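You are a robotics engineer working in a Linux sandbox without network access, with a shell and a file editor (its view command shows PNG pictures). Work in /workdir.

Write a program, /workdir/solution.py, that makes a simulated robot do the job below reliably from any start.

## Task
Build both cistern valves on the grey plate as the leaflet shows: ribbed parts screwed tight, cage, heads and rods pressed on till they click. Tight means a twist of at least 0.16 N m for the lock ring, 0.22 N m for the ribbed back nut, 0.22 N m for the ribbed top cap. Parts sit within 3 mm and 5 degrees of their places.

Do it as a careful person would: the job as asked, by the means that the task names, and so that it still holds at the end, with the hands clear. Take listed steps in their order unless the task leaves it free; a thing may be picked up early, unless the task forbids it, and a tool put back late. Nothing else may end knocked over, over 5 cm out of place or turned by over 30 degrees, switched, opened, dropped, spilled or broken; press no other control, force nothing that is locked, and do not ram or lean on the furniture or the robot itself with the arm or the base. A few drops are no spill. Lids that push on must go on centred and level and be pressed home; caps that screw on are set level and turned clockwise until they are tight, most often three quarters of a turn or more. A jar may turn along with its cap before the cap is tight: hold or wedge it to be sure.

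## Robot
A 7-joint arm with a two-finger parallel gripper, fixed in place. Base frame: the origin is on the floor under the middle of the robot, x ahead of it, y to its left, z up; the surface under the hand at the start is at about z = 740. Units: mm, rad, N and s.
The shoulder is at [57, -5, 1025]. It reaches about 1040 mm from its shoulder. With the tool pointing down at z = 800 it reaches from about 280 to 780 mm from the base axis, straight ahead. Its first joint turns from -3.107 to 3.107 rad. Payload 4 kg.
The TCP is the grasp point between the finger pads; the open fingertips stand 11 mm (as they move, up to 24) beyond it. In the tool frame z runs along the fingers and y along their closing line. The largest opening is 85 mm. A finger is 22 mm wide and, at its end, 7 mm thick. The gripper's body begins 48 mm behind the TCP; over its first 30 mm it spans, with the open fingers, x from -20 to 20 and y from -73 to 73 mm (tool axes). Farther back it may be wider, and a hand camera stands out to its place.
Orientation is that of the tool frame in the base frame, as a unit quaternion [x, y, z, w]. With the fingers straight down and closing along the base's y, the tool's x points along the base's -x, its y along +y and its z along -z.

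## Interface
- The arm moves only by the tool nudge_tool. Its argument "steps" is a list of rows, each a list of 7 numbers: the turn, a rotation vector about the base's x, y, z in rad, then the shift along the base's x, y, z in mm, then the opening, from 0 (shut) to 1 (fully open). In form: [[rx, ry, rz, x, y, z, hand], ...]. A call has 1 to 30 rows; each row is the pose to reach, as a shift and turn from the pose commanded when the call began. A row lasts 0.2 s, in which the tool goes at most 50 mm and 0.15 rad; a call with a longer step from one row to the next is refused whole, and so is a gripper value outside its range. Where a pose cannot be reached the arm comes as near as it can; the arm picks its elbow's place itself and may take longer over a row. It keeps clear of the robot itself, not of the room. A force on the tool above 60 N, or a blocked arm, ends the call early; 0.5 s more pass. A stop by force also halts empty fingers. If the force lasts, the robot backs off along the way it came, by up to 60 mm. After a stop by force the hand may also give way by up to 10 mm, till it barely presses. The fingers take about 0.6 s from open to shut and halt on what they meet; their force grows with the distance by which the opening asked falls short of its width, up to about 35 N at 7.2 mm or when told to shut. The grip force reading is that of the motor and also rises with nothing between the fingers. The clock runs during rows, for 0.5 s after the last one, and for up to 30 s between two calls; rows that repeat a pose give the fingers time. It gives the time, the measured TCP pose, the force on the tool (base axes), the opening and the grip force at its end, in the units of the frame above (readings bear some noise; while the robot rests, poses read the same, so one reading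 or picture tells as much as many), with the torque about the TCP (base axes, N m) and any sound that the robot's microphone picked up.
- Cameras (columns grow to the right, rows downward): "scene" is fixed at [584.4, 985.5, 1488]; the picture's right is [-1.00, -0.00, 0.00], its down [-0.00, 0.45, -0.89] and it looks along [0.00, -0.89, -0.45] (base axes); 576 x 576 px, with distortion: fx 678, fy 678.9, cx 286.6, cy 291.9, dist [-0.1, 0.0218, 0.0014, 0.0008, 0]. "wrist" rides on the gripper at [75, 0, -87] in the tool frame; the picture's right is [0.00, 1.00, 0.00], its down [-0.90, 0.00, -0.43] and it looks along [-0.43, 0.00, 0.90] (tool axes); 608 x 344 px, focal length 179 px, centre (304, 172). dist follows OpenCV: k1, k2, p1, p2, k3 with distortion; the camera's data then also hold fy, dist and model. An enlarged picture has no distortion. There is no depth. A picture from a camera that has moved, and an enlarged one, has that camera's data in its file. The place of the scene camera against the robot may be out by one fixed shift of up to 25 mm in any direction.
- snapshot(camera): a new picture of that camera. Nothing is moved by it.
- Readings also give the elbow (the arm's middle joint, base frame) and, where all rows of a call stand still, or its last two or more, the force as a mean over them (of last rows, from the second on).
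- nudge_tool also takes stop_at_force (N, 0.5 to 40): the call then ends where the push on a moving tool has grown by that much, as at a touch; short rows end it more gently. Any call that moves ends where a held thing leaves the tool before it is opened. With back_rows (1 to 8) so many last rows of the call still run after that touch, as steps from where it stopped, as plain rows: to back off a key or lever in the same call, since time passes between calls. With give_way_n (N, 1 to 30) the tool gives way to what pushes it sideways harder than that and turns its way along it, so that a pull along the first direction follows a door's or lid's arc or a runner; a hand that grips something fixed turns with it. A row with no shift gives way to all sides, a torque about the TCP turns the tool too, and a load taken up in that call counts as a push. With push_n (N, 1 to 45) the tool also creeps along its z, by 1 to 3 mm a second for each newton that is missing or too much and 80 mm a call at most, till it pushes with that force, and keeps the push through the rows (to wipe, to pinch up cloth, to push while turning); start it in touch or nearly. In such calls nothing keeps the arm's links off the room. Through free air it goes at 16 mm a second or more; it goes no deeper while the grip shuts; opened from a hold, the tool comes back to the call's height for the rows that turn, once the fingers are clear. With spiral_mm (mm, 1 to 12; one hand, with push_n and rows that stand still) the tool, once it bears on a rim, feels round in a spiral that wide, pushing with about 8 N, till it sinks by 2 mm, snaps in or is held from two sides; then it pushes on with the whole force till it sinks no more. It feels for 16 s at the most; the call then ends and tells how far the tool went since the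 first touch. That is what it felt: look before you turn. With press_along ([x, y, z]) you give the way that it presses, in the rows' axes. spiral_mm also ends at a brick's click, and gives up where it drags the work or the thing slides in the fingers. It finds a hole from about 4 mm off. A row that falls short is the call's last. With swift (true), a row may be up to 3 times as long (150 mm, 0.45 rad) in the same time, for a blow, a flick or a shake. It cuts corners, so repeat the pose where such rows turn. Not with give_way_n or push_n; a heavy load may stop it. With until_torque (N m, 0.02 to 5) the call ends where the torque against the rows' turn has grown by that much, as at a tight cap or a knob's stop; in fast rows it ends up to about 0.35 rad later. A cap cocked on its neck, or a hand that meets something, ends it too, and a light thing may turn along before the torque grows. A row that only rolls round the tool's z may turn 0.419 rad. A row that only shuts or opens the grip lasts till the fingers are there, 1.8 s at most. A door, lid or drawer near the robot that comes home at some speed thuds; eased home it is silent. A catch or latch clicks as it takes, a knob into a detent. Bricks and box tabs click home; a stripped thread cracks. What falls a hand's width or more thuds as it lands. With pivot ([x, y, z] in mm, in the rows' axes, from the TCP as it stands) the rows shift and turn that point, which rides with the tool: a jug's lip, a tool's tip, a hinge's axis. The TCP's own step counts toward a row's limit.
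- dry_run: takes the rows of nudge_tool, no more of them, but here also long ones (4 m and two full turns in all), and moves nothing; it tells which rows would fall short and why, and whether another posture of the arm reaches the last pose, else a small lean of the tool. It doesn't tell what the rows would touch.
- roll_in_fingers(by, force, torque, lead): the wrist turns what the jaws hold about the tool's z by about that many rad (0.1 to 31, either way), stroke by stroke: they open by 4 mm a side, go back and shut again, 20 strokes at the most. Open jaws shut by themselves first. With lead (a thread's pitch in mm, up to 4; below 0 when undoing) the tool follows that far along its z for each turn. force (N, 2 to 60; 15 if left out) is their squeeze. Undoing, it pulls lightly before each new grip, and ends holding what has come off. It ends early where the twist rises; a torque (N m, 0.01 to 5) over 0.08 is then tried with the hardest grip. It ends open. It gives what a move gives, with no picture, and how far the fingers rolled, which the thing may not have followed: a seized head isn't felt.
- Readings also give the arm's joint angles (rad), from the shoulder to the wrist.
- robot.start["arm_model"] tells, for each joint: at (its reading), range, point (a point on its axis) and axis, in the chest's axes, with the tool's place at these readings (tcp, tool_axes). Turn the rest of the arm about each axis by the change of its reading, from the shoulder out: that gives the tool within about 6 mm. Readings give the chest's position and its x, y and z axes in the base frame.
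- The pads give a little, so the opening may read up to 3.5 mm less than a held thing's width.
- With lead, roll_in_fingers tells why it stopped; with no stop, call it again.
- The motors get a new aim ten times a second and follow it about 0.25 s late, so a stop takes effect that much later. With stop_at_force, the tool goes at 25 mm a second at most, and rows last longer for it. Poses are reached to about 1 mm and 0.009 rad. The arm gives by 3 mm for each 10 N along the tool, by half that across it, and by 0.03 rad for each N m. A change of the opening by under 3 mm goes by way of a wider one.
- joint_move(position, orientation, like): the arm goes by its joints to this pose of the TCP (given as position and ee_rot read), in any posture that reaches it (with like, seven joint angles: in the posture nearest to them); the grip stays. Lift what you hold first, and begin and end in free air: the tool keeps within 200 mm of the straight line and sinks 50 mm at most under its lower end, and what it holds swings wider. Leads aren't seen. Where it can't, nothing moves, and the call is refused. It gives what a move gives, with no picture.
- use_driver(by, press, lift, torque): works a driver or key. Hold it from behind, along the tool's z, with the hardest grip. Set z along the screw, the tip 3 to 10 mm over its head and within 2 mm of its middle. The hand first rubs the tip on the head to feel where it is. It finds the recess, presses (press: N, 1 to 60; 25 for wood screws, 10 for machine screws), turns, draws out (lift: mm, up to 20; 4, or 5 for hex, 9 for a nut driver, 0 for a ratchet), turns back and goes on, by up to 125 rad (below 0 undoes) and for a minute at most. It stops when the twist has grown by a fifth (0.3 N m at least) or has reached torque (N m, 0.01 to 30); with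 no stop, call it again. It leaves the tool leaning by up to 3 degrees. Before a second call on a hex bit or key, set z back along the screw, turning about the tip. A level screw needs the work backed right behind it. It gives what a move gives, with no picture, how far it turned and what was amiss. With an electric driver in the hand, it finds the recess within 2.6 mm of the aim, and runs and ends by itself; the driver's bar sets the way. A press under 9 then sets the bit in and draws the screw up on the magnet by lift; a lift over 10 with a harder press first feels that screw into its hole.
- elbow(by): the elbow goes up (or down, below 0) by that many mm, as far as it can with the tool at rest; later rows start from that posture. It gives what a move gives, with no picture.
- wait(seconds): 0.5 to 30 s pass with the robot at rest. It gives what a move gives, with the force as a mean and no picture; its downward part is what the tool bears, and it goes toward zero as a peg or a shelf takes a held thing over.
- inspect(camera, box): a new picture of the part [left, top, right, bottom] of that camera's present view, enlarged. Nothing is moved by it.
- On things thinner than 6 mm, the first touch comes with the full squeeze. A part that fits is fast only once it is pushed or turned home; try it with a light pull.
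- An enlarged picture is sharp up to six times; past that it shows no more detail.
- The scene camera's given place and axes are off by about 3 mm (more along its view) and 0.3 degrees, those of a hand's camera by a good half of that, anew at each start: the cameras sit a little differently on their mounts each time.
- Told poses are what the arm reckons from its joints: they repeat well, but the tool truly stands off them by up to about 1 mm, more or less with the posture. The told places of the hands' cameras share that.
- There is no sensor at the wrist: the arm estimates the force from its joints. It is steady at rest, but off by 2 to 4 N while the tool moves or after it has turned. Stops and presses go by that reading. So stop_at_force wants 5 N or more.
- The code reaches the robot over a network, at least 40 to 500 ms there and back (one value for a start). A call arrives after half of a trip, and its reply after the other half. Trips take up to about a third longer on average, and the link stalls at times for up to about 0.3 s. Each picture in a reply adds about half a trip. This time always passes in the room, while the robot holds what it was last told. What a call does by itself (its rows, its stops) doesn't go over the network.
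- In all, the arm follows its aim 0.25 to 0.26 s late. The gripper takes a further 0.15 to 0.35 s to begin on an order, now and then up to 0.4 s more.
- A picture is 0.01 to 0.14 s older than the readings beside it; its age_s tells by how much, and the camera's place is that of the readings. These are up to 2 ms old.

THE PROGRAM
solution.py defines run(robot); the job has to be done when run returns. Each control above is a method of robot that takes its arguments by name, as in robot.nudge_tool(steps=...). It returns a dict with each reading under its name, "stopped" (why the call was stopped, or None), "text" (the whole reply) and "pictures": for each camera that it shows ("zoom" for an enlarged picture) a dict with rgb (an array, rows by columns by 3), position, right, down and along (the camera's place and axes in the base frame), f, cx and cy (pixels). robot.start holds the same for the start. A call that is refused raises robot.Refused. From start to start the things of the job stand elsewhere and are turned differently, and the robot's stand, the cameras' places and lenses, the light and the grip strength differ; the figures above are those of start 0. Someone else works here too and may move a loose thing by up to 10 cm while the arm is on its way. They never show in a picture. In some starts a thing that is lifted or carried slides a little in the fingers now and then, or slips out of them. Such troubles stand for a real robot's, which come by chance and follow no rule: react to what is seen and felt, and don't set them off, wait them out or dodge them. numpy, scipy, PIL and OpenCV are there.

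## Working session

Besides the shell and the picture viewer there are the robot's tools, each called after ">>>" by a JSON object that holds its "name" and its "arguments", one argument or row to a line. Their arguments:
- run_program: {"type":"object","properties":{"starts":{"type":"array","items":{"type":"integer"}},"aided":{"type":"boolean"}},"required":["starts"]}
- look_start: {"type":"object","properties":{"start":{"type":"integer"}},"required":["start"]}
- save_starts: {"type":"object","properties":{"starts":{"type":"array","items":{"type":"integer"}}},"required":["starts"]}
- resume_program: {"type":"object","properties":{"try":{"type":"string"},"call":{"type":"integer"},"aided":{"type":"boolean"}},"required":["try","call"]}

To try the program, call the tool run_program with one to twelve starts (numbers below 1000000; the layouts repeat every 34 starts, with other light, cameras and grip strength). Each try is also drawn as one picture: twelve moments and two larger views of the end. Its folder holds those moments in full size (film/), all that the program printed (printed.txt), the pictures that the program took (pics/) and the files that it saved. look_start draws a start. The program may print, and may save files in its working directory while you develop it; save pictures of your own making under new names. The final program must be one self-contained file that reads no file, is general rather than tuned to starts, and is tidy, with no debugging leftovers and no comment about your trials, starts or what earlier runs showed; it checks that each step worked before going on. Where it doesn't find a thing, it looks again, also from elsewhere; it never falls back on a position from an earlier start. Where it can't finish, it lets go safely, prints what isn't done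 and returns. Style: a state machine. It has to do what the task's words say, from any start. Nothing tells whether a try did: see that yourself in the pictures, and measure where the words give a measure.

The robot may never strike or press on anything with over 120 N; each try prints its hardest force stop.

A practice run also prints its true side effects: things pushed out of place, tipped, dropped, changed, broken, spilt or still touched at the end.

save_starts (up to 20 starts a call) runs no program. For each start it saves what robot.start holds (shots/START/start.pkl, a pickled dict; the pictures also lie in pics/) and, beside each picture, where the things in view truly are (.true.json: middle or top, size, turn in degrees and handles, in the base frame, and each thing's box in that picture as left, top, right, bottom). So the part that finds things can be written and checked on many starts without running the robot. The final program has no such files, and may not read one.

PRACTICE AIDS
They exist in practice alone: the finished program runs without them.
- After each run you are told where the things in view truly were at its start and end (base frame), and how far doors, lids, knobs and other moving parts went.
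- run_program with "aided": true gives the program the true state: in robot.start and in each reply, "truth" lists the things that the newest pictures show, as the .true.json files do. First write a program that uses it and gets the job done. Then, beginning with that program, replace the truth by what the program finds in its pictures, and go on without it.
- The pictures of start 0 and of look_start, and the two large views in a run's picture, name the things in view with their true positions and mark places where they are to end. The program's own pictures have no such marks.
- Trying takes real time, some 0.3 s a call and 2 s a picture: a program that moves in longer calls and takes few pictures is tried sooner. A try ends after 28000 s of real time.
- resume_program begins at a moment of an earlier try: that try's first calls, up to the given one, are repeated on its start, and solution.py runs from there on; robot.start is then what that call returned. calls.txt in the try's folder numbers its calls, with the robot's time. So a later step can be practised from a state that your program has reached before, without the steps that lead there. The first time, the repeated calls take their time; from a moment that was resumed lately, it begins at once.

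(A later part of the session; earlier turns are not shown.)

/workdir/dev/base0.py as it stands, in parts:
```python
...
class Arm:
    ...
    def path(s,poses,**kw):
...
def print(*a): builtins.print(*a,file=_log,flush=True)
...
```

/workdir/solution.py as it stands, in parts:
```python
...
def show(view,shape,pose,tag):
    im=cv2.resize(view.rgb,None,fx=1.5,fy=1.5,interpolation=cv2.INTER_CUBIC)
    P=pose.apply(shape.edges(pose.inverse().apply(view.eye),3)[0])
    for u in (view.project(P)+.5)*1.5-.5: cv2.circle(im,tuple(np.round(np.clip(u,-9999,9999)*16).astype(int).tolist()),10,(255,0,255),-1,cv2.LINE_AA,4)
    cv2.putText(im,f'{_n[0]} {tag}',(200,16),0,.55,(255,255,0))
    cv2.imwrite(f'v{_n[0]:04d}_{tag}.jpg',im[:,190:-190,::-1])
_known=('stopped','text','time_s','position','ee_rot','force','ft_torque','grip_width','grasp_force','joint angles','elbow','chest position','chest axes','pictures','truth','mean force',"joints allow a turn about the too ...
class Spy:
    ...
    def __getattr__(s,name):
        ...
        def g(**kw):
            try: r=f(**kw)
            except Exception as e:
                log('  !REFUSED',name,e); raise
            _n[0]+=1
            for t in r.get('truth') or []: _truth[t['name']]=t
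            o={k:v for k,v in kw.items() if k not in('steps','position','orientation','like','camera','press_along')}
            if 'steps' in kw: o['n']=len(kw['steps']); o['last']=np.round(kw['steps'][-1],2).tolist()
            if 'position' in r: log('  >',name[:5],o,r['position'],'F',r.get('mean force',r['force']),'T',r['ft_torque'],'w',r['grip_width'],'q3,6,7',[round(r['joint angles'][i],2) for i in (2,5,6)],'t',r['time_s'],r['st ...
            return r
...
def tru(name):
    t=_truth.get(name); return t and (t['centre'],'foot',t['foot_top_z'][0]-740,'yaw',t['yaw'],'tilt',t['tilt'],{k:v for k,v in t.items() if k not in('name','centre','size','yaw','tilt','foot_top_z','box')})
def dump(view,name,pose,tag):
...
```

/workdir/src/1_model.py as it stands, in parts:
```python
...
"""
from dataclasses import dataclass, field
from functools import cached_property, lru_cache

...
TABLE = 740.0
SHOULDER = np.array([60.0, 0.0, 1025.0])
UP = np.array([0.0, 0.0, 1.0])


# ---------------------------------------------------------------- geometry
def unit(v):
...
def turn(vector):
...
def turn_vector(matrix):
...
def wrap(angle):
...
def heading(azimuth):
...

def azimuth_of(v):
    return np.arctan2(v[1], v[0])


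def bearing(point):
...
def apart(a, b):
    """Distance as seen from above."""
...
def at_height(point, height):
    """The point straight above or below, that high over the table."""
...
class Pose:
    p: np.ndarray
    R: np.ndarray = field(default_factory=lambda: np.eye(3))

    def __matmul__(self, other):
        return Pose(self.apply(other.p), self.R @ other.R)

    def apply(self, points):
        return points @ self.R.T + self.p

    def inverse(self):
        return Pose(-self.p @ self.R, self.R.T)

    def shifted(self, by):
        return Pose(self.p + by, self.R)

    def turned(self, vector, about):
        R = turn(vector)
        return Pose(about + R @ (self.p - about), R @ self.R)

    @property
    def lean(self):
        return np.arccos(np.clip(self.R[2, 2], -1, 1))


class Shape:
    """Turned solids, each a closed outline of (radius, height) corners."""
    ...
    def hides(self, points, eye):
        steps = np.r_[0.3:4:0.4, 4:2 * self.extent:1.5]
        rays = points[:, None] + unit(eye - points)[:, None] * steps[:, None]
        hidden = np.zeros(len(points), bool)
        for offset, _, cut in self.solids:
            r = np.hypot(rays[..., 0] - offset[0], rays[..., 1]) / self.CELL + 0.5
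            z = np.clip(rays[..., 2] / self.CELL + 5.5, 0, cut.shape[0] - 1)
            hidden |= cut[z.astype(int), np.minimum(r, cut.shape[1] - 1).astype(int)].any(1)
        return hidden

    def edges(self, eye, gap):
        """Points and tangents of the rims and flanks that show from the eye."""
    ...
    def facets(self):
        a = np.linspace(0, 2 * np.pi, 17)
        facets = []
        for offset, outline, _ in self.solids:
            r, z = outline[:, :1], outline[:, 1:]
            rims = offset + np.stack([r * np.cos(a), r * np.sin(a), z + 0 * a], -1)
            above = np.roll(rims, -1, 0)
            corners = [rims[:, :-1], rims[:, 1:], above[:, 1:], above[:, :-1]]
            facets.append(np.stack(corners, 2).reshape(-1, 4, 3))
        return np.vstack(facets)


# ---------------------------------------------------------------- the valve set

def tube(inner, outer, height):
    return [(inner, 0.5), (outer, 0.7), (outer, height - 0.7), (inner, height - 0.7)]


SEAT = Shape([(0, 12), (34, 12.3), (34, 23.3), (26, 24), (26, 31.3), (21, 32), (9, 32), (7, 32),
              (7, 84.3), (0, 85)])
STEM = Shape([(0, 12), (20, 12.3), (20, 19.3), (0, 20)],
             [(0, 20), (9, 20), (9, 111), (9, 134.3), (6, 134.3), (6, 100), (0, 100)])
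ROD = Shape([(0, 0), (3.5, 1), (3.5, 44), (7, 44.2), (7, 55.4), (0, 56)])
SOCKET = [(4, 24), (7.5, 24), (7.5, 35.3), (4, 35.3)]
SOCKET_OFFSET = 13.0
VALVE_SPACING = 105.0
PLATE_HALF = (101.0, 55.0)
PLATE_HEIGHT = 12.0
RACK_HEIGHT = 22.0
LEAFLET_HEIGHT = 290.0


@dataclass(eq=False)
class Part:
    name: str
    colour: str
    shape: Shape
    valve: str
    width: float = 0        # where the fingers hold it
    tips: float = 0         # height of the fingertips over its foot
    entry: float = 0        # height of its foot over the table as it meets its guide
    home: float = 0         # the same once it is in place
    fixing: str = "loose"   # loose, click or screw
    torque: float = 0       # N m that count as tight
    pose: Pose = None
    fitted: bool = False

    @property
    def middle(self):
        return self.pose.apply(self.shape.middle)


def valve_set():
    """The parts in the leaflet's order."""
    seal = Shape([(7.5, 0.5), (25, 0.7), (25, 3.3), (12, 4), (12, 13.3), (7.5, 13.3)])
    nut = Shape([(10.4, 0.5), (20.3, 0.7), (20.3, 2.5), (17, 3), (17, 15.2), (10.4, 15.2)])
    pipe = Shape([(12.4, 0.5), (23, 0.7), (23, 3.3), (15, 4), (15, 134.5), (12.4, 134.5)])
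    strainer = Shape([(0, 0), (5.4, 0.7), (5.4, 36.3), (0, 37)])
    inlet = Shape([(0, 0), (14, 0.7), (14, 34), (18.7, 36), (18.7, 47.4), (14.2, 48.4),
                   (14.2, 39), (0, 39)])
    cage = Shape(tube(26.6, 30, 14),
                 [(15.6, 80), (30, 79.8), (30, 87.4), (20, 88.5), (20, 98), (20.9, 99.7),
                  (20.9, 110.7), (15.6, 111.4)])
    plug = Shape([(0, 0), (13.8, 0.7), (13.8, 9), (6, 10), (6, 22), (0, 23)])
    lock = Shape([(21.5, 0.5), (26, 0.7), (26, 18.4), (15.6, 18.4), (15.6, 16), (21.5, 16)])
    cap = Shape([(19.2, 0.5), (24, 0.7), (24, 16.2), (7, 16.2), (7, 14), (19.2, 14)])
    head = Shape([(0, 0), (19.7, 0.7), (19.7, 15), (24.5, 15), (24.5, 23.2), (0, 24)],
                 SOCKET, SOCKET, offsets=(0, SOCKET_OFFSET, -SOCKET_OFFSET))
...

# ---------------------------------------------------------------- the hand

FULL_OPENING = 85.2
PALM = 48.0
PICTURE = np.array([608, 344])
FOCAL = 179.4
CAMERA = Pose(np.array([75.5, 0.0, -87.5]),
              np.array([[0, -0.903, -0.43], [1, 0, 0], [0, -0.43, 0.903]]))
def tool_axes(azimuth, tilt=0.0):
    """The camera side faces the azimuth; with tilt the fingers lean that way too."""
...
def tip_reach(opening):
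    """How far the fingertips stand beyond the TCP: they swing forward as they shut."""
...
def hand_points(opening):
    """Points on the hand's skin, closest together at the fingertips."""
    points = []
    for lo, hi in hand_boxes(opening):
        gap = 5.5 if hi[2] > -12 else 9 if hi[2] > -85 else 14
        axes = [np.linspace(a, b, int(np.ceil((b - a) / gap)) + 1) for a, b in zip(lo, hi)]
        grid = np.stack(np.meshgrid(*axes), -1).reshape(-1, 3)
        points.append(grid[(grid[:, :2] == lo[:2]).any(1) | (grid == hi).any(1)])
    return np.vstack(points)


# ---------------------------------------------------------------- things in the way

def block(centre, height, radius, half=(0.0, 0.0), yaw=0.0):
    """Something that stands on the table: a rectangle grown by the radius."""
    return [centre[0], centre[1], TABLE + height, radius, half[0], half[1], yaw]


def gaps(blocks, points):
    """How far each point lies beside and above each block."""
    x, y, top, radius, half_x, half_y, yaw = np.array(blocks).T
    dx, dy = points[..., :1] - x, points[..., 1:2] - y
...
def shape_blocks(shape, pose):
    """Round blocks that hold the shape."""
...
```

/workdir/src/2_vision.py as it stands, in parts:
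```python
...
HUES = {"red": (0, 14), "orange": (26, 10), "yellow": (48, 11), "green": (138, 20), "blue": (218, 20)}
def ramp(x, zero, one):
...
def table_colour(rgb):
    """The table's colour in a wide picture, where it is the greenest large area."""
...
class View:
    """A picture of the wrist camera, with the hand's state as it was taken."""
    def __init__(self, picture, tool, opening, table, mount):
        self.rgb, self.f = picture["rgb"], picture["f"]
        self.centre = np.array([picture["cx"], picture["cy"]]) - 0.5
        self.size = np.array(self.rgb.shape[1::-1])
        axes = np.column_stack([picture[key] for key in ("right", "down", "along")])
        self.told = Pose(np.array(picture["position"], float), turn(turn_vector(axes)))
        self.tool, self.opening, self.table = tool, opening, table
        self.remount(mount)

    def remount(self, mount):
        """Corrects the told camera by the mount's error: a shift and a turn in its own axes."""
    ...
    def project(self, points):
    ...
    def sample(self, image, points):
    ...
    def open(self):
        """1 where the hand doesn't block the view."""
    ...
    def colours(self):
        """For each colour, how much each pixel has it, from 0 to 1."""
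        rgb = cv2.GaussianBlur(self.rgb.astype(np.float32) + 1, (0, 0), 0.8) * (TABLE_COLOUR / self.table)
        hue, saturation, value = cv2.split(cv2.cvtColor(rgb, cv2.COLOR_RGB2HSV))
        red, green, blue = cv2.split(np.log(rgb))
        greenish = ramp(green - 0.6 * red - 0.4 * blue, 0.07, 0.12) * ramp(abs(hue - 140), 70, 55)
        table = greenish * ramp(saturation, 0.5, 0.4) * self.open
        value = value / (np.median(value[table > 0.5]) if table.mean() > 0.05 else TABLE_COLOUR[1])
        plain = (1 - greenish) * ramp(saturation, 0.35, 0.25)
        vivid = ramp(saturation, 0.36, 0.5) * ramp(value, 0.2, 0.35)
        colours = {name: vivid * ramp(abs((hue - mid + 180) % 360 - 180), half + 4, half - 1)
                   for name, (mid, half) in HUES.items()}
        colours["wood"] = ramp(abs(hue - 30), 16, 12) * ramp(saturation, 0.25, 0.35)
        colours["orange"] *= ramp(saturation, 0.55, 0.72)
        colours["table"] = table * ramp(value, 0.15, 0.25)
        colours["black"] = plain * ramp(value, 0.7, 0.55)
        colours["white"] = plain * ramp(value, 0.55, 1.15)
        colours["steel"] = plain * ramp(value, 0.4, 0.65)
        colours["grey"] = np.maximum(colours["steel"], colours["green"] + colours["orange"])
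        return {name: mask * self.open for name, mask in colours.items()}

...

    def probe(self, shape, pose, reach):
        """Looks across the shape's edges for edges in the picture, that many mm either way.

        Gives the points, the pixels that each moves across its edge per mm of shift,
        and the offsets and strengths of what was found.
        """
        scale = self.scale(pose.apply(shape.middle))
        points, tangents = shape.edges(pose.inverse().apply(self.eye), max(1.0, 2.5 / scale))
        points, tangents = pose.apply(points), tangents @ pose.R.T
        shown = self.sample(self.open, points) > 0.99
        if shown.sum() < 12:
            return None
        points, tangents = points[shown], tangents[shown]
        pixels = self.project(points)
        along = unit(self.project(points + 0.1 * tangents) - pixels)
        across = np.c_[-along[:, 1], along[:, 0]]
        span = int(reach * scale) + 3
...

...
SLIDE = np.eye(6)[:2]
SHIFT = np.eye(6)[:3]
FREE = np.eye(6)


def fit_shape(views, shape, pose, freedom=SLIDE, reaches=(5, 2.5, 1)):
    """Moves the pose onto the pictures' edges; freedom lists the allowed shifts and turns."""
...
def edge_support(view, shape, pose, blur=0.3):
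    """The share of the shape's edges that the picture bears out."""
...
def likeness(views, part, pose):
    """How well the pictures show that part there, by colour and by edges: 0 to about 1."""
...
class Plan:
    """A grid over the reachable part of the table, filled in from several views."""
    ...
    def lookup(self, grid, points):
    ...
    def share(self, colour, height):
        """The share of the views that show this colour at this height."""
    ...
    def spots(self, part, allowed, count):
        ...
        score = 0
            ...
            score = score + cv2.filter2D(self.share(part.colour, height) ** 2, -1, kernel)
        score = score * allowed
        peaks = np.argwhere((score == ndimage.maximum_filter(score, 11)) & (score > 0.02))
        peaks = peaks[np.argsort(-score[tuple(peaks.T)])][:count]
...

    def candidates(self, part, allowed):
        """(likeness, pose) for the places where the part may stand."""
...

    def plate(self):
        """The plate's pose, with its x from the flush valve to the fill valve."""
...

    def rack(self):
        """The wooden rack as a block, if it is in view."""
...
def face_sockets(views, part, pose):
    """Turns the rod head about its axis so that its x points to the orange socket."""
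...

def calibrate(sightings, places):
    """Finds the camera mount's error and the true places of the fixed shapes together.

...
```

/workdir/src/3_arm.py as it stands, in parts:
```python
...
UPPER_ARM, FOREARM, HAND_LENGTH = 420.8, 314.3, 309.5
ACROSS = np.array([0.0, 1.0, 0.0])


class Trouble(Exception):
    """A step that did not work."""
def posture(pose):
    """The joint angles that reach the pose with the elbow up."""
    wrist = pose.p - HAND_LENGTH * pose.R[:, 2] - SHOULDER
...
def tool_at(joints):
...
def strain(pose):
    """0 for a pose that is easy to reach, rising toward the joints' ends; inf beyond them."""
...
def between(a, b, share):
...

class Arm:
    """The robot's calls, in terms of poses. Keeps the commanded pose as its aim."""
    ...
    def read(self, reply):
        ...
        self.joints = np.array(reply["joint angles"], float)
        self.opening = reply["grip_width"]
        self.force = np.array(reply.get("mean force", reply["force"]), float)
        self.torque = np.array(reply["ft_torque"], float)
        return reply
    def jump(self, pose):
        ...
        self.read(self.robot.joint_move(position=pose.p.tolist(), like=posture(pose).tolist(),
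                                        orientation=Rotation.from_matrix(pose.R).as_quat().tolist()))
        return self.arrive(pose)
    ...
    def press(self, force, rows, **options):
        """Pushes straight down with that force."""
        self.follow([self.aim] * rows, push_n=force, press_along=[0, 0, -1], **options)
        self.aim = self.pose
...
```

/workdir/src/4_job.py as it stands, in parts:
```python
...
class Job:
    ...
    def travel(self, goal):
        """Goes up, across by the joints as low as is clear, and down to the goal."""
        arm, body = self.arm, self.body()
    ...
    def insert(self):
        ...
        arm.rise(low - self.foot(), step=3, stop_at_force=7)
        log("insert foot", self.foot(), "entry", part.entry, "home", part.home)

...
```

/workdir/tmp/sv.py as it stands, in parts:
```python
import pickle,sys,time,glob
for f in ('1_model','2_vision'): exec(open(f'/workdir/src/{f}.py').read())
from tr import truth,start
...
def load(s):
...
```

View /workdir/tmp/a.png

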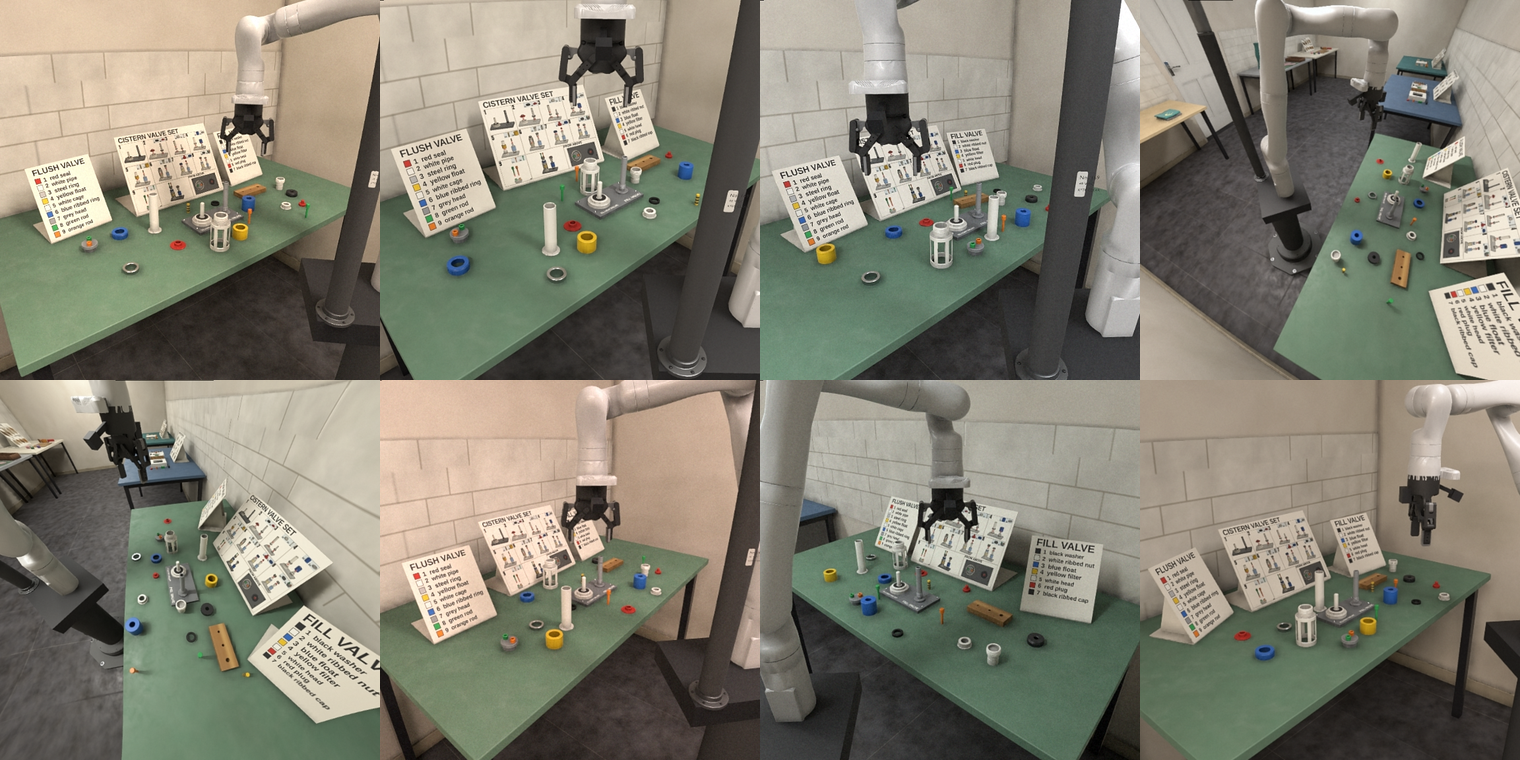

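```bash
cd /workdir && cp -r src src_old && python3 - <<'EOF'
import re
p='src/1_model.py'; s=open(p).read()
s=s.replace('''from dataclasses import dataclass, field
from functools''','''from collections import Counter
from dataclasses import dataclass, field
from enum import Enum, auto
from functools''')
s=s.replace('''        steps = np.r_[0.3:4:0.4, 4:2 * self.extent:1.5]
        rays = points[:, None] + unit(eye - points)[:, None] * steps[:, None]
        hidden = np.zeros(len(points), bool)
        for offset, _, cut in self.solids:
            r = np.hypot(rays[..., 0] - offset[0], rays[..., 1]) / self.CELL + 0.5
            z = np.clip(rays[..., 2] / self.CELL + 5.5, 0, cut.shape[0] - 1)
            hidden |= cut[z.astype(int), np.minimum(r, cut.shape[1] - 1).astype(int)].any(1)
        return hidden
''','''        """Which of the points the shape hides from the eye, all in its own frame."""
        ways = unit(eye - points)
        near = np.linalg.norm(np.cross(self.middle - points, ways), axis=1) < self.extent
        points, ways = points[near], ways[near]
        first = np.maximum(((self.middle - points) * ways).sum(1, keepdims=True) - self.extent, 0)
        steps = first + np.r_[0.3:4:0.4, 4:2 * self.extent:1.5]
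        rays = points[:, None] + ways[:, None] * steps[..., None]
        hidden = np.zeros(len(near), bool)
        for offset, _, cut in self.solids:
            r = np.hypot(rays[..., 0] - offset[0], rays[..., 1]) / self.CELL + 0.5
            z = np.clip(rays[..., 2] / self.CELL + 5.5, 0, cut.shape[0] - 1)
            hidden[near] |= cut[z.astype(int), np.minimum(r, cut.shape[1] - 1).astype(int)].any(1)
        return hidden
''')
s=s.replace('''        return np.vstack(facets)

''','''        return np.vstack(facets)

    @property
    def points(self):
        return self.facets[:, 0]

''')
s=s.replace("ROD = Shape([(0, 0), (3.5, 1), (3.5, 44), (7, 44.2), (7, 55.4), (0, 56)])","ROD = [(0, 0), (3.5, 1), (3.5, 44), (7, 44.2), (7, 55.4), (0, 56)]")
a=s.index('@dataclass(eq=False)'); b=s.index('    @property\n    def middle')
s=s[:a]+'''@dataclass(eq=False)
class Part:
    name: str
    colour: str
    shape: Shape
    valve: str
    width: float = 0        # where the fingers hold it
    tips: float = 0         # height of the fingertips over its foot
    entry: float = 0        # height of its foot over the table as it meets its guide
    home: float = 0         # the same once it is in place
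    fixing: str = "loose"   # loose, click or screw
    travel: float = 0       # the last stretch, which takes pressing or screwing
    pitch: float = 0        # of its thread
    torque: float = 0       # N m that count as tight
    span: float = 0         # opening at which both fingertips stand on its top
    guide: str = None       # the part that takes it, if that can stand off the valve's axis
    reversible: bool = False
    pose: Pose = None
    fitted: bool = False

'''+s[b:]
a=s.index('    return [\n        Part("rubber'); b=s.index('# ---------------------------------------------------------------- the hand')
s=s[:a]+'''    return [
        Part("rubber washer", "black", Shape(tube(10.6, 17, 9)), "fill", 34, 2, 135, 20, reversible=True),
        Part("flush seal", "red", seal, "flush", 24, 5.5, 85, 32),
        Part("ribbed back nut", "white", nut, "fill", 34, 5, 135, 29, "screw", 11, pitch=2, torque=0.22),
        Part("overflow pipe", "white", pipe, "flush", 30, 105, 85, 36, guide="flush seal"),
        Part("blue float", "blue", Shape(tube(9.7, 25, 48)), "fill", 50, 30, 135, 45, reversible=True),
        Part("weight ring", "steel", Shape(tube(15.6, 23, 12)), "flush", 46, 2, 171, 40, reversible=True),
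        Part("inlet filter", "yellow", strainer, "fill", 11, 26, 135, 111, reversible=True),
        Part("yellow float", "yellow", Shape(tube(15.6, 24.5, 36)), "flush", 49, 20, 171, 52, reversible=True),
        Part("inlet head", "white", inlet, "fill", 37, 28, 148, 117, "click", 5.3, span=26),
        Part("valve cage", "white", cage, "flush", 41, 92, 171, 24, "click"),
        Part("lock ring", "blue", lock, "flush", 52, 3, 171, 120, "screw", 9.3, pitch=3, torque=0.16, span=36),
        Part("diaphragm plug", "red", plug, "fill", 12, 13, 166, 155, guide="inlet head"),
        Part("ribbed top cap", "black", cap, "fill", 48, 3, 178, 152, "screw", 7.5, pitch=2.5, torque=0.22,
             span=32, guide="inlet head"),
        Part("rod head", "grey", head, "flush", 49, 8, 171, 157, "click", 5.7, span=30),
        Part("green push rod", "green", Shape(ROD), "flush", 14, 38, 193, 181, "click", guide="rod head"),
        Part("orange push rod", "orange", Shape(ROD), "flush", 14, 38, 193, 181, "click", guide="rod head"),
    ]


'''+s[b:]
s=s.replace("(14.2, 39), (0, 39)","(14.2, 38), (0, 38)").replace("PALM = 48.0","PALM = 45.0")
s=s.replace('''    return np.vstack(points)


# ---------------------------------------------------------------- things in the way''','''    return np.vstack(points)


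def hold(width, tips, azimuth, tilt=0.0):
    """The tool's pose for a hold on something upright whose foot is at the origin."""
    R, slant, reach = tool_axes(azimuth, tilt), np.sin(tilt), tip_reach(width)
    depth = 4 + slant ** 2 * np.clip(width / 2 - 7, -0.5, 4)
    pinch = np.array([-np.clip(20 * slant, -6, 6), 0, reach - depth])
    lowest = np.array([-11 * np.sign(tilt), 0, reach])
    return Pose(np.r_[-(R @ pinch)[:2], tips - (R @ lowest)[2]], R)


# ---------------------------------------------------------------- things in the way''')
open(p,'w').write(s)

p='src/2_vision.py'; s=open(p).read()
s=s.replace('''        self.remount(mount)

    def remount''','''        self.screens = []
        self.remount(mount)

    def remount''')
s=s.replace('''    def probe(self, shape, pose, reach):''','''    def shows(self, points, shape):
        """Which of the shape's points neither the hand nor one of the other shapes hides."""
        shown = self.sample(self.open, points) > 0.99
        for screen, pose in self.screens:
            if screen is not shape:
                shown[shown] = ~screen.hides(pose.inverse().apply(points[shown]), pose.inverse().apply(self.eye))
        return shown

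    def probe(self, shape, pose, reach):''')
s=s.replace('''        shown = self.sample(self.open, points) > 0.99
        if shown.sum() < 12''','''        shown = self.shows(points, shape)
        if shown.sum() < 12''')
s=s.replace('''ramp(value, 0.7, 0.55)''','''ramp(value, 1.15, 0.6)''')
s=s.replace('''FREE = np.eye(6)
''','''SPIN = np.eye(6)[[0, 1, 5]]
FREE = np.eye(6)
''')
open(p,'w').write(s)
EOF
cat > tmp/vw.py <<'EOF'
import pickle,sys,time,glob
for f in ('1_model','2_vision','3_arm'): exec(open(f'/workdir/src/{f}.py').read())
np.set_printoptions(suppress=True,precision=2,linewidth=220)
import gzip
def mount_of(run):
    return pickle.load(gzip.open(sorted(glob.glob(f'/workdir/runs/{run}/state*.gz'))[-1]))['mount']
def views(run,want=lambda d:True):
    m=mount_of(run); out=[]
    with open(f'/workdir/runs/{run}/views.pkl','rb') as f:
        while True:
            try: d=pickle.load(f)
            except Exception: break
            if not want(d): continue
            if isinstance(d['pic']['rgb'],bytes): d['pic']['rgb']=cv2.imdecode(np.frombuffer(d['pic']['rgb'],np.uint8),1)[...,::-1].copy()
            d['view']=View(d['pic'],Pose(*d['tool']),d['opening'],d['table'],m); d['pose']=d['pose'] and Pose(*d['pose']); d['run']=run; out.append(d)
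    return out
PARTS={p.name:p for p in valve_set()}
def draw(view,shape,pose,tag='',k=1.0,gap=2):
    im=cv2.resize(view.rgb,None,fx=k,fy=k,interpolation=cv2.INTER_CUBIC)
    if pose is not None:
        P=pose.apply(shape.edges(pose.inverse().apply(view.eye),gap)[0]); P=P[view.shows(P,shape)]
        for u in (view.project(P)+.5)*k-.5: cv2.circle(im,tuple(np.round(np.clip(u,-9999,9999)*16).astype(int).tolist()),10,(255,0,255),-1,cv2.LINE_AA,4)
    cv2.putText(im,tag,(int(130*k),16),0,.5,(255,255,0)); return im
def sheet(ims,out,cols):
    h=max(i.shape[0] for i in ims); w=max(i.shape[1] for i in ims); M=np.zeros((h*((len(ims)+cols-1)//cols),w*cols,3),np.uint8)
    for k,i in enumerate(ims): M[k//cols*h:k//cols*h+i.shape[0],k%cols*w:k%cols*w+i.shape[1]]=i
    cv2.imwrite(out,M[...,::-1])
EOF
cd tmp && python3 -c "
from vw import *
for d in views('008_start6',lambda d:d['tag'] in('locate','held')):
    p=PARTS[d['name']]; print(d['tag'],p.name,round(likeness([d['view']],p,d['pose']),2),round(edge_support(d['view'],p.shape,d['pose']),2),end=' | ' if d['tag']=='locate' else '\n')
"; du -sh ../runs/008_start6/*.pkl ../runs/008_start6/pics; df -h /workdir | tail -1
```

```text
locate rubber washer 0.71 0.72 | held rubber washer 0.0 0.0
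locate flush seal 0.76 0.73 | held flush seal 0.69 0.6
locate ribbed back nut 0.58 0.55 | held ribbed back nut 0.49 0.48
locate overflow pipe 0.59 0.77 | held overflow pipe 0.44 0.66
locate blue float 0.75 0.79 | held blue float 0.59 0.69
locate weight ring 0.58 0.66 | held weight ring 0.59 0.64
locate inlet filter 0.66 0.8 | held inlet filter 0.41 0.54
locate yellow float 0.82 0.85 | held yellow float 0.68 0.68
locate inlet head 0.5 0.41 | held inlet head 0.33 0.23
locate valve cage 0.53 0.61 | held valve cage 0.29 0.47
locate diaphragm plug 0.79 0.78 | held diaphragm plug 0.78 0.74
locate lock ring 0.69 0.7 | held lock ring 0.63 0.59
locate ribbed top cap 0.56 0.71 | held ribbed top cap 0.45 0.63
locate rod head 0.58 0.51 | held rod head 0.46 0.36
locate green push rod 0.61 0.74 | held green push rod 0.53 0.69
locate orange push rod 0.57 0.73 | held orange push rod 0.69 0.72
44M	../runs/008_start6/views.pkl
24M	../runs/008_start6/pics
/dev/vda        252G  2.0G   80G   3% /
```

```bash
cd /workdir && python3 - <<'EOF'
p='src/3_arm.py'; s=open(p).read()
a=s.index('class Arm:')
s=s[:a]+'''def line(a, b, step, swing=0.13):
    """The poses on the way from a to b, at most that many mm and rad apart."""
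    rows = int(max(np.linalg.norm(b.p - a.p) / step, np.linalg.norm(turn_vector(b.R @ a.R.T)) / swing)) + 1
    return [between(a, b, (i + 1) / rows) for i in range(rows)]


def within_reach(pose):
    """The pose, drawn toward the robot as far as is needed to reach it."""
    for _ in range(60):
        if posture(pose)[3] > 0.25:
            break
        pose = pose.shifted(-2 * heading(bearing(pose.p)))
    return pose


def way_down(pose):
    """The way to drive the arm so that it pushes straight down, since it spreads under load."""
    lean, out = posture(pose)[1], heading(bearing(pose.p))
    shoulder = SHOULDER - pose.p
    levers = np.array([shoulder, shoulder + UPPER_ARM * (np.sin(lean) * out + np.cos(lean) * UP)])
    return unit(-UP + out * (levers @ out) @ (levers @ UP) / ((levers @ out) ** 2).sum()) if False else unit(
        -UP + out * ((levers @ out) @ (levers @ UP)) / ((levers @ out) ** 2).sum())


class Arm:
    """The robot's calls, in terms of poses. Keeps the commanded pose as its aim."""

    def __init__(self, robot):
        self.robot = robot
        self.mount = np.zeros(6)
        self.clicks = 0
        self.table = table_colour(robot.snapshot(camera="wrist")["pictures"]["wrist"]["rgb"])
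        self.wait(0.5)
        self.aim, self.order = self.pose, min(self.opening, FULL_OPENING)

    def listen(self, reply):
        """Counts the joints that have snapped home and not popped open again."""
        sounds = str(reply.get("heard"))
        self.clicks += sounds.count("snap") - sounds.count("pop")
        return reply

    def read(self, reply):
        self.listen(reply)
        self.stopped = reply["stopped"] or ""
        self.pose = Pose(np.array(reply["position"], float), Rotation.from_quat(reply["ee_rot"]).as_matrix())
        self.joints = np.array(reply["joint angles"], float)
        self.opening = reply["grip_width"]
        self.twist = reply["ft_torque"][2]

    def wait(self, seconds):
        self.read(self.robot.wait(seconds=seconds))

    def mean_twist(self):
        readings = [self.twist]
        for _ in range(3):
            self.wait(0.5)
            readings.append(self.twist)
        return float(np.mean(readings))

    def jump(self, pose):
        """Goes by the joints, which also puts the elbow back up."""
        self.read(self.robot.joint_move(position=pose.p.tolist(), like=posture(pose).tolist(),
                                        orientation=Rotation.from_matrix(pose.R).as_quat().tolist()))
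        self.aim = self.pose if self.stopped else pose
        return not self.stopped

    def follow(self, poses, **options):
        """One row for each pose. False if the arm was stopped on the way."""
        for first in range(0, len(poses), 30):
            batch = poses[first:first + 30]
            rows = [[*turn_vector(pose.R @ self.aim.R.T).tolist(), *(pose.p - self.aim.p).tolist(),
                     float(self.order / FULL_OPENING)] for pose in batch]
            self.read(self.robot.nudge_tool(steps=rows, **options))
            if "row's line" in self.stopped:
                way = [pose for a, b in zip([self.aim] + batch, batch) for pose in line(a, b, 0.3)]
                self.aim = min(way, key=lambda pose: np.linalg.norm(pose.p - self.pose.p))
            else:
                self.aim = self.pose if self.stopped else batch[-1]
            if self.stopped:
                return False
        return True

    def move(self, pose, step=25.0, **options):
        """Goes straight to the pose, by that many mm a row."""
        return self.follow(line(self.aim, pose, step) + [pose], **options)

    def rise(self, by, step=15.0, **options):
        return self.move(self.aim.shifted(by * UP), step, **options)

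    def swing(self, angle, about, step, drop=0.0, **options):
        """Turns about the upright through that point, by that many rad a row, and sinks by the drop."""
        shares = np.linspace(0, 1, int(abs(angle) / step) + 2)[1:]
        poses = [self.aim.turned(share * angle * UP, about).shifted(-share * drop * UP) for share in shares]
        return self.follow(poses + poses[-1:], **options)

    def grip(self, opening, rows=1):
        """Sets the opening, over more than one row to do it gently."""
        openings = np.linspace(self.order, min(opening, FULL_OPENING), rows + 1)[1:]
        self.order = float(openings[-1])
        self.read(self.robot.nudge_tool(steps=[[0.0] * 6 + [float(o / FULL_OPENING)] for o in openings]))
        if self.stopped:
            self.aim = self.pose

    def push(self, poses, force, way):
        """Follows the poses while it keeps up a push. The aim leaves out the creep that this takes."""
        return self.follow(poses, push_n=force, press_along=way.tolist())

    def ease(self, poses, way):
        """Lets a push die away along the poses, and puts the aim right."""
        self.push(poses, 1, way)
        self.aim = self.aim.shifted((self.pose.p - self.aim.p) @ way * way)

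    def picture(self, box):
        reply = self.listen(self.robot.inspect(camera="wrist", box=[int(v) for v in box]))
        return View(reply["pictures"]["zoom"], self.pose, self.opening, self.table, self.mount)

    def look_at(self, points, margin):
        """An enlarged picture that takes in the points and a margin round them."""
        v = (self.pose @ CAMERA).inverse().apply(points.reshape(-1, 3))
        depth = np.maximum(v[:, 2:], 20)
        low, high = ((v[:, :2] - margin) / depth).min(0), ((v[:, :2] + margin) / depth).max(0)
        half = PICTURE / 2 * np.clip((FOCAL * (high - low) / PICTURE).max(), 1 / 5, 1)
        centre = np.clip(PICTURE / 2 + FOCAL * (low + high) / 2, half, PICTURE - half)
        return self.picture([*(centre - half), *(centre + half)])


'''
s=s.replace('''    return unit(-UP + out * (levers @ out) @ (levers @ UP) / ((levers @ out) ** 2).sum()) if False else unit(
        -UP + out * ((levers @ out) @ (levers @ UP)) / ((levers @ out) ** 2).sum())
''','''    level, upright = levers @ out, levers @ UP
    return unit(out * (level @ upright) / (level @ level) - UP)
''')
open(p,'w').write(s)

p='src/2_vision.py'; s=open(p).read()
s=s.replace('''    def plate(self):''','''    def patches(self, part, allowed, count):
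        """The middles of the largest patches of the part's colour, however it may lie."""
        height = min(part.shape.radius, part.shape.height / 2)
        score = ndimage.gaussian_filter(self.share(part.colour, height) ** 2 * allowed,
                                        0.5 * part.shape.extent / self.CELL)
        return self.peaks(score, count) + height * UP

    def plate(self):''')
s=s.replace('''        score = score * allowed
        peaks = np''','''        return self.peaks(score * allowed, count)

    def peaks(self, score, count):
        peaks = np''')
s=s.replace('''def calibrate(sightings''','''def tumbled_pose(views, part, spot):
    """(likeness, pose) of a part that lies near the spot in any attitude."""
    shape = part.shape
    skin = shape.facets[::3]
    skin = np.vstack([skin[:, 0], skin.mean(1)]) - shape.middle
    shifts = np.stack(np.meshgrid(*[np.arange(-21, 22, 3.0)] * 2, [0, PLATE_HEIGHT, RACK_HEIGHT]), -1).reshape(-1, 3)
    guesses = []
    for lean in np.linspace(0, np.pi, 9):
        ring = []
        for way in np.linspace(0, 2 * np.pi, 1 + int(23 * np.sin(lean)), endpoint=False):
            R = attitude(way, lean)
            points = skin @ R.T
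            middles = at_height(spot, -points[:, 2].min()) + shifts
            scores = sum(view.sample(view.colours[part.colour], middles[:, None] + points).mean(1) for view in views)
            ring.append((scores.max(), Pose(middles[scores.argmax()] - R @ shape.middle, R)))
        guesses += sorted(ring, key=lambda guess: -guess[0])[:2]
    fits = []
    for _, pose in guesses:
        pose = fit_shape(views, shape, face_sockets(views, part, pose), FREE, (8, 5, 3, 1.5))
        fits.append((likeness(views, part, pose), pose))
    return max(fits, key=lambda fit: fit[0])


def calibrate(sightings''')
open(p,'w').write(s)

p='src/1_model.py'; s=open(p).read()
s=s.replace('''def azimuth_of(v):''','''def attitude(azimuth, lean):
    """The axes of something that leans that way."""
    return turn(azimuth * UP) @ turn(lean * ACROSS)


def azimuth_of(v):''').replace('''UP = np.array([0.0, 0.0, 1.0])
''','''UP = np.array([0.0, 0.0, 1.0])
ACROSS = np.array([0.0, 1.0, 0.0])
''')
open(p,'w').write(s)
p='src/3_arm.py'; s=open(p).read()
s=s.replace('ACROSS = np.array([0.0, 1.0, 0.0])\n','')
open(p,'w').write(s)
EOF
rm src/4_job.py
cat > src/4_bench.py <<'EOF'
# ---------------------------------------------------------------- the bench

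TURNS = np.arange(-20, 21) * 0.14


class Bench:
    """What is known of the things on the table, and the holds that they leave room for."""

    def __init__(self):
        self.parts = valve_set()
        self.plan = self.plate = self.rack = self.leaflets = self.free = None
        self.axis = {}

    def __getitem__(self, name):
        return next(part for part in self.parts if part.name == name)

    @property
    def loose(self):
        return [part for part in self.parts if not part.fitted]

    def take_in(self, plan):
        """Finds the plate, the rack and the leaflets on the plan."""
        self.plan, self.plate = plan, plan.plate()
        if self.plate is None:
            return False
        for valve, side in (("flush", -1), ("fill", 1)):
            self.axis[valve] = self.plate.apply(side * VALVE_SPACING / 2 * heading(0))
        self.rack = plan.rack()
        fixed = gaps(self.furniture(), plan.points)[0].min(-1)
        covered = plan.top & ~plan.bare & (fixed > 12)
        leaflets = covered & (plan.depth(plan.depth(covered) > 42) > -75)
        self.leaflets = -plan.depth(leaflets)
        self.free = (plan.depth(covered) < 42) & (plan.depth(plan.top) > -6)
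        return True

    def furniture(self):
        plate = block(self.plate.p, PLATE_HEIGHT, 1, PLATE_HALF, azimuth_of(self.plate.R[:, 0]))
        return [plate] + [self.rack] * (self.rack is not None)

    def find_standing(self, plan):
        """Gives each loose part the best of the places that no better match has taken."""
        allowed = self.plan.lookup(self.free, plan.points) & (gaps(self.furniture(), plan.points)[0].min(-1) > 3)
        offers = [(score, part, pose) for part in self.loose for score, pose in plan.candidates(part, allowed)]
        found = {}
        for score, part, pose in sorted(offers, key=lambda offer: -offer[0]):
            taken = any(apart(pose.p, other_pose.p) < part.shape.radius + other.shape.radius - 4
                        for other, other_pose in found.items())
            if score > 0.3 and part not in found and not taken:
                found[part] = pose
                log("found", part.name, pose.p, score, err(part, pose))
        for part in self.loose:
            part.pose = found.get(part)

    def unexplained(self, plan, part):
        """The cells of the plan where a patch of the part's colour can't be anything else."""
        blocks = self.blocks([part])
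        if part.colour in HUES:
            blocks = blocks[len(self.furniture()):]
        return (self.plan.lookup(self.free & (self.leaflets > 0), plan.points)
                & np.all([gaps([b], plan.points)[0][..., 0] > 4 for b in blocks], 0))

    def shapes(self, without=()):
        shapes = [(SEAT, Pose(self.axis["flush"])), (STEM, Pose(self.axis["fill"]))]
        return shapes + [(part.shape, part.pose) for part in self.parts if part.pose and part not in without]

    def blocks(self, without=()):
        return np.array(self.furniture() + [b for placed in self.shapes(without) for b in shape_blocks(*placed)])

    def room(self, points, blocks):
        """The least distance from the points to the leaflets and to each block near them."""
        middle = (points.min(0) + points.max(0)) / 2
        near = gaps(blocks, middle)[0] < np.hypot(*np.ptp(points, axis=0)[:2]) / 2 + 20
        near &= blocks[:, 2] > points[:, 2].min() - 20
        height = points[:, 2] - TABLE
        leaflets = np.maximum(self.plan.lookup(self.leaflets, points) + 0.2 * np.minimum(height, 150),
                              height - LEAFLET_HEIGHT).min()
        if not near.any():
            return np.array([leaflets])
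        beside, above = gaps(blocks[near], points[points[:, 2] <= blocks[near, 2].max() + 20])
        return np.r_[leaflets, np.maximum(beside, above).min(0)]

    def crowding(self, pose, opening, blocks):
        """A cost for how near the hand comes to things: inf if it would touch one."""
        points = pose.apply(hand_points(round(opening)))
        room = self.room(points, blocks)
        if min(room.min(), points[:, 2].min() - TABLE) < 0.7:
            return np.inf
        return 0.1 * (np.maximum(14 - room, 0) ** 2).sum()

    def place_of(self, part):
        """Where the part belongs. Its x points from the flush valve to the fill valve."""
        foot = self.axis[part.valve]
        if part.guide:
            side = {"orange": 1, "green": -1}.get(part.colour, 0)
            foot = self[part.guide].pose.apply(side * SOCKET_OFFSET * heading(0))
        return Pose(at_height(foot, part.home), self.plate.R)

    def lowest(self, part, held):
        """How low the foot of the held part can go before its guide nears the palm."""
        points = held.inverse().apply(hand_points(round(part.width)))
        over = (np.hypot(*points[:, :2].T) < part.shape.corners[:, 0].min() + 2) & (points[:, 2] > part.shape.height + 15)
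        return max(part.home + part.travel, part.entry + 3 - points[over, 2].min(initial=np.inf))

    def placing(self, part, held):
        """(cost, pose of the part) for the best way round to set it on its guide."""
        place, blocks = self.place_of(part), self.blocks([part])
        low = Pose(at_height(place.p, self.lowest(part, held)), place.R)
        blocks = blocks[np.hypot(*(blocks[:, :2] - place.p[:2]).T) > 5]
        best = (np.inf, place)
        for yaw in wrap(np.arange(45) * 2 * np.pi / 45):
            pose = low.turned(yaw * UP, low.p)
            tool = pose @ held.inverse()
            high = tool.shifted(at_height(low.p, part.entry + 40) - low.p)
            cost = 4 * strain(tool) + strain(high) + 0.3 * abs(posture(high)[6])
            cost += 8 * (part.name == "rod head" and abs(yaw) > 0.01)
            if cost < best[0]:
                best = min(best, (cost + self.crowding(tool, part.width + 12, blocks), pose), key=lambda b: b[0])
        return best

    def best_hold(self, holds, width, blocks, outlook=lambda tilt, pose: 0.0):
        """(tool pose, opening) for the cheapest of the (tilt, tool pose) pairs, or None."""
        ranked = []
        for tilt, pose in holds:
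            slant = np.pi - pose.lean
            cost = (4 * strain(pose) + strain(pose.shifted(max(TABLE + 160 - pose.p[2], 60) * UP))
                    + 0.3 * abs(posture(pose)[6]) + 8 * slant + 4 * slant ** 2 + 3 * tilt ** 2 + 2 * (abs(tilt) > 0.01))
            ranked.append((cost, tilt, pose))
        least, best = np.inf, None
        for cost, tilt, pose in sorted(ranked, key=lambda entry: entry[0]):
            if cost >= least:
                break
            crowding, spare = min((self.crowding(pose, width + spare, blocks) + 0.2 * (16 - spare), spare)
                                  for spare in (16, 9, 5))
            if cost + crowding < least and (total := cost + crowding + outlook(tilt, pose)) < least:
                least, best = total, (pose, width + spare)
                note = (total, crowding, tilt, spare, posture(pose))  #dev
        log("hold", best and note)
        return best

    def pick_hold(self, part):
        """A hold on the loose part from which it can also be fitted."""
        if part.pose.lean < 0.5:
            ways, tilts = bearing(part.pose.p) - azimuth_of(part.pose.R[:, 0]) + TURNS, np.arange(-3, 9) / 10
        else:
            ways, tilts = azimuth_of(part.pose.R[2]) + np.array([0, np.pi]), np.arange(-16, 17) / 10
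        holds = [(tilt, part.pose @ hold(part.width, part.tips, way, tilt)) for tilt in tilts for way in ways]
        known = {}

        def outlook(tilt, pose):
            if tilt not in known or part.name == "rod head":
                known[tilt] = self.placing(part, pose.inverse() @ part.pose)[0]
            return known[tilt]

        return self.best_hold(holds, part.width, self.blocks([part]), outlook)

    def fitted_hold(self, part, width, tips):
        """A hold on a part that sits on its valve."""
        foot = part.pose.p
        holds = [(tilt, hold(width, tips, bearing(foot) + way, tilt).shifted(foot))
                 for tilt in np.arange(-12, 13) / 10 for way in TURNS[::2]]
        return self.best_hold(holds, width, self.blocks([part]))

    def nut_arc(self, nut, tilt):
        """The longest clockwise sweep of azimuths round the stem that a tilted hand has room for."""
        foot, blocks = self.place_of(nut).p, self.blocks()
        blocks = blocks[np.hypot(*(blocks[:, :2] - foot[:2]).T) > 5]
        for margin in (14, 9, 4):
            arcs = [[]]
            for azimuth in bearing(foot) - TURNS[2:-2]:
                pose = hold(nut.width, nut.tips, azimuth, tilt).shifted(foot)
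                clear = (strain(pose) < 0.8 and posture(pose)[5] > 0.24 and strain(pose.shifted(30 * UP)) < np.inf
                         and self.room(pose.apply(hand_points(58)), blocks).min() > margin)
                arcs.append(arcs[-1] + [azimuth] if clear else [])
            arc = max(arcs, key=len)
            if len(arc) > 8:
                break
        spare = max(len(arc) - 17, 0) // 2
        return arc[spare:spare + 17]


EOF
cat > src/5_job.py <<'EOF'
# ---------------------------------------------------------------- the job

WIDE_BOX = (114, 0, 494, 215)
SEEN = 0.24                     # likeness from which a part counts as seen
TOUCH = 7                       # N that count as a touch
NUT_TILT = 0.5                  # lets the stem pass between the palm and the camera
TRIES = 10
NUDGES = [(0, 0), (0, 0), (1, 0), (-1, 0), (0, 1), (0, -1), (2, 0), (-2, 0), (3, 0), (-3, 0)]


class State(Enum):
    SURVEY = auto()
    CALIBRATE = auto()
    CHOOSE = auto()
    SEARCH = auto()
    APPROACH = auto()
    PICK = auto()
    CARRY = auto()
    LINE_UP = auto()
    INSERT = auto()
    CLICK = auto()
    RELEASE = auto()
    RECOVER = auto()
    WIND_NUT = auto()
    RUN_DOWN = auto()
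    TIGHTEN_RING = auto()
    TIGHTEN_CAP = auto()
    PRESS_AGAIN = auto()
    CHECK = auto()
    ALIGN = auto()
    PARK = auto()
    DONE = auto()


class Dropped(Exception):
    """The part has left the fingers."""


class Job:
    """The state machine: each state is the method of that name, which returns the next state."""

    def __init__(self, robot):
        self.arm, self.bench = Arm(robot), Bench()
        self.part = None        # the part that is being worked on
        self.grasp = None       # the tool's pose for picking it
        self.held = None        # its pose in the tool frame while it is held
        self.visits = Counter()

    def run(self, state=State.SURVEY):
        while state is not State.DONE:
            self.visits[state, self.part] += 1
            if self.tries(state) > TRIES:
                raise Trouble(f"the step {state.name} keeps failing")
            enter(self, state)  #dev
            try:
                state = getattr(self, state.name.lower())()
            except Dropped:
                state = State.RECOVER

    def tries(self, state):
        return self.visits[state, self.part]

    # ------------------------------------------------------------ moving and looking

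    def check_grip(self):
        if self.held and (self.arm.opening < self.part.width - 5 or "left the tool" in self.arm.stopped):
            self.arm.wait(0.8)
            if self.arm.opening < self.part.width - 5:
                raise Dropped

    def foot(self):
        """The height of the held part's foot over the table."""
        return (self.arm.pose @ self.held).p[2] - TABLE

    def travel(self, goal, opening=None):
        """Goes up, across by the joints as low as is clear, and down to the goal."""
        for _ in range(3):
            arrived = self.cross(goal, opening)
            self.check_grip()
            if arrived:
                return
        raise Trouble("something stops the arm on its way")

    def cross(self, goal, opening):
        arm, bench = self.arm, self.bench
        body, carried = hand_points(round(arm.opening)), [self.part] if self.held else []
        if self.held:
            body = np.vstack([body, self.held.apply(self.part.shape.points)])
        blocks = bench.blocks(carried)
        tallest = TABLE + max([part.shape.height for part in bench.loose if part not in carried], default=0)
        for level in np.arange(min(arm.aim.p[2], goal.p[2]), TABLE + 480, 15):
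            up, down = ([within_reach(p) for p in [pose] + line(pose, pose.shifted(max(level - pose.p[2], 0) * UP), 22)]
                        for pose in (arm.aim, goal))
            a, b = posture(up[-1]), posture(down[-1])
            way = (tool_at(a + share * (b - a)).apply(body) for share in np.linspace(0, 1, 30))
            if all(points[:, 2].min() > tallest + 8 and bench.room(points, blocks).min() > 17 for points in way):
                break
        if up[-1].p[2] > up[0].p[2] + 0.1 and not arm.follow(up[1:]):
            return False
        if not arm.jump(down[-1]):
            return False
        if opening is not None:
            arm.grip(opening)
        return down[-1].p[2] < goal.p[2] + 0.1 or arm.follow(down[-2::-1] + down[:1])

    def look(self, points, margin):
        view = self.arm.look_at(points, margin)
        view.screens = self.bench.shapes([self.part] if self.held else [])
        return view

    def look_round(self, centre, points, margin, turns):
        """Pictures of the points, with the hand over the centre and turned each of these ways."""
        views = []
        for angle in turns:
            self.travel(within_reach(Pose(centre, tool_axes(bearing(centre) + angle))))
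            views.append(self.look(points, margin))
        return views

    def scan(self, attempt):
        """Sweeps the camera over the table, from other places at each attempt."""
        arm, views = self.arm, []

        def look(azimuth, reach, tilt):
            arm.jump(Pose(at_height(SHOULDER + reach * heading(azimuth), 360), tool_axes(azimuth, tilt)))
            views.append(arm.picture(WIDE_BOX))
            dump(views[-1], None, None, "scan")  #dev

        if self.bench.plate:
            self.travel(within_reach(Pose(at_height(arm.aim.p, 360), tool_axes(bearing(arm.aim.p)))))
        arm.grip(FULL_OPENING)
        start = bearing((self.bench.plate or arm.pose).p) + 0.14 * (attempt % 3 - 1)
        for way in (1, -1):
            azimuths = []
            for azimuth in start + way * np.arange(0.19, 2, 0.38):
                look(azimuth, 560, 0.28)
                azimuths.append(azimuth)
                ahead = at_height(SHOULDER, 0) + np.arange(560, 800, 10)[:, None] * heading(azimuth + way * 0.42)
                if views[-1].sample(views[-1].colours["table"], ahead).mean() < 0.15:
                    break
            for azimuth in azimuths[::-1]:
                look(azimuth, 400, 0.03)
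        return Plan(views)

    def sight_loose(self, reaches):
        """Looks at the loose part from where the hand is. Gives how far it is off, or None."""
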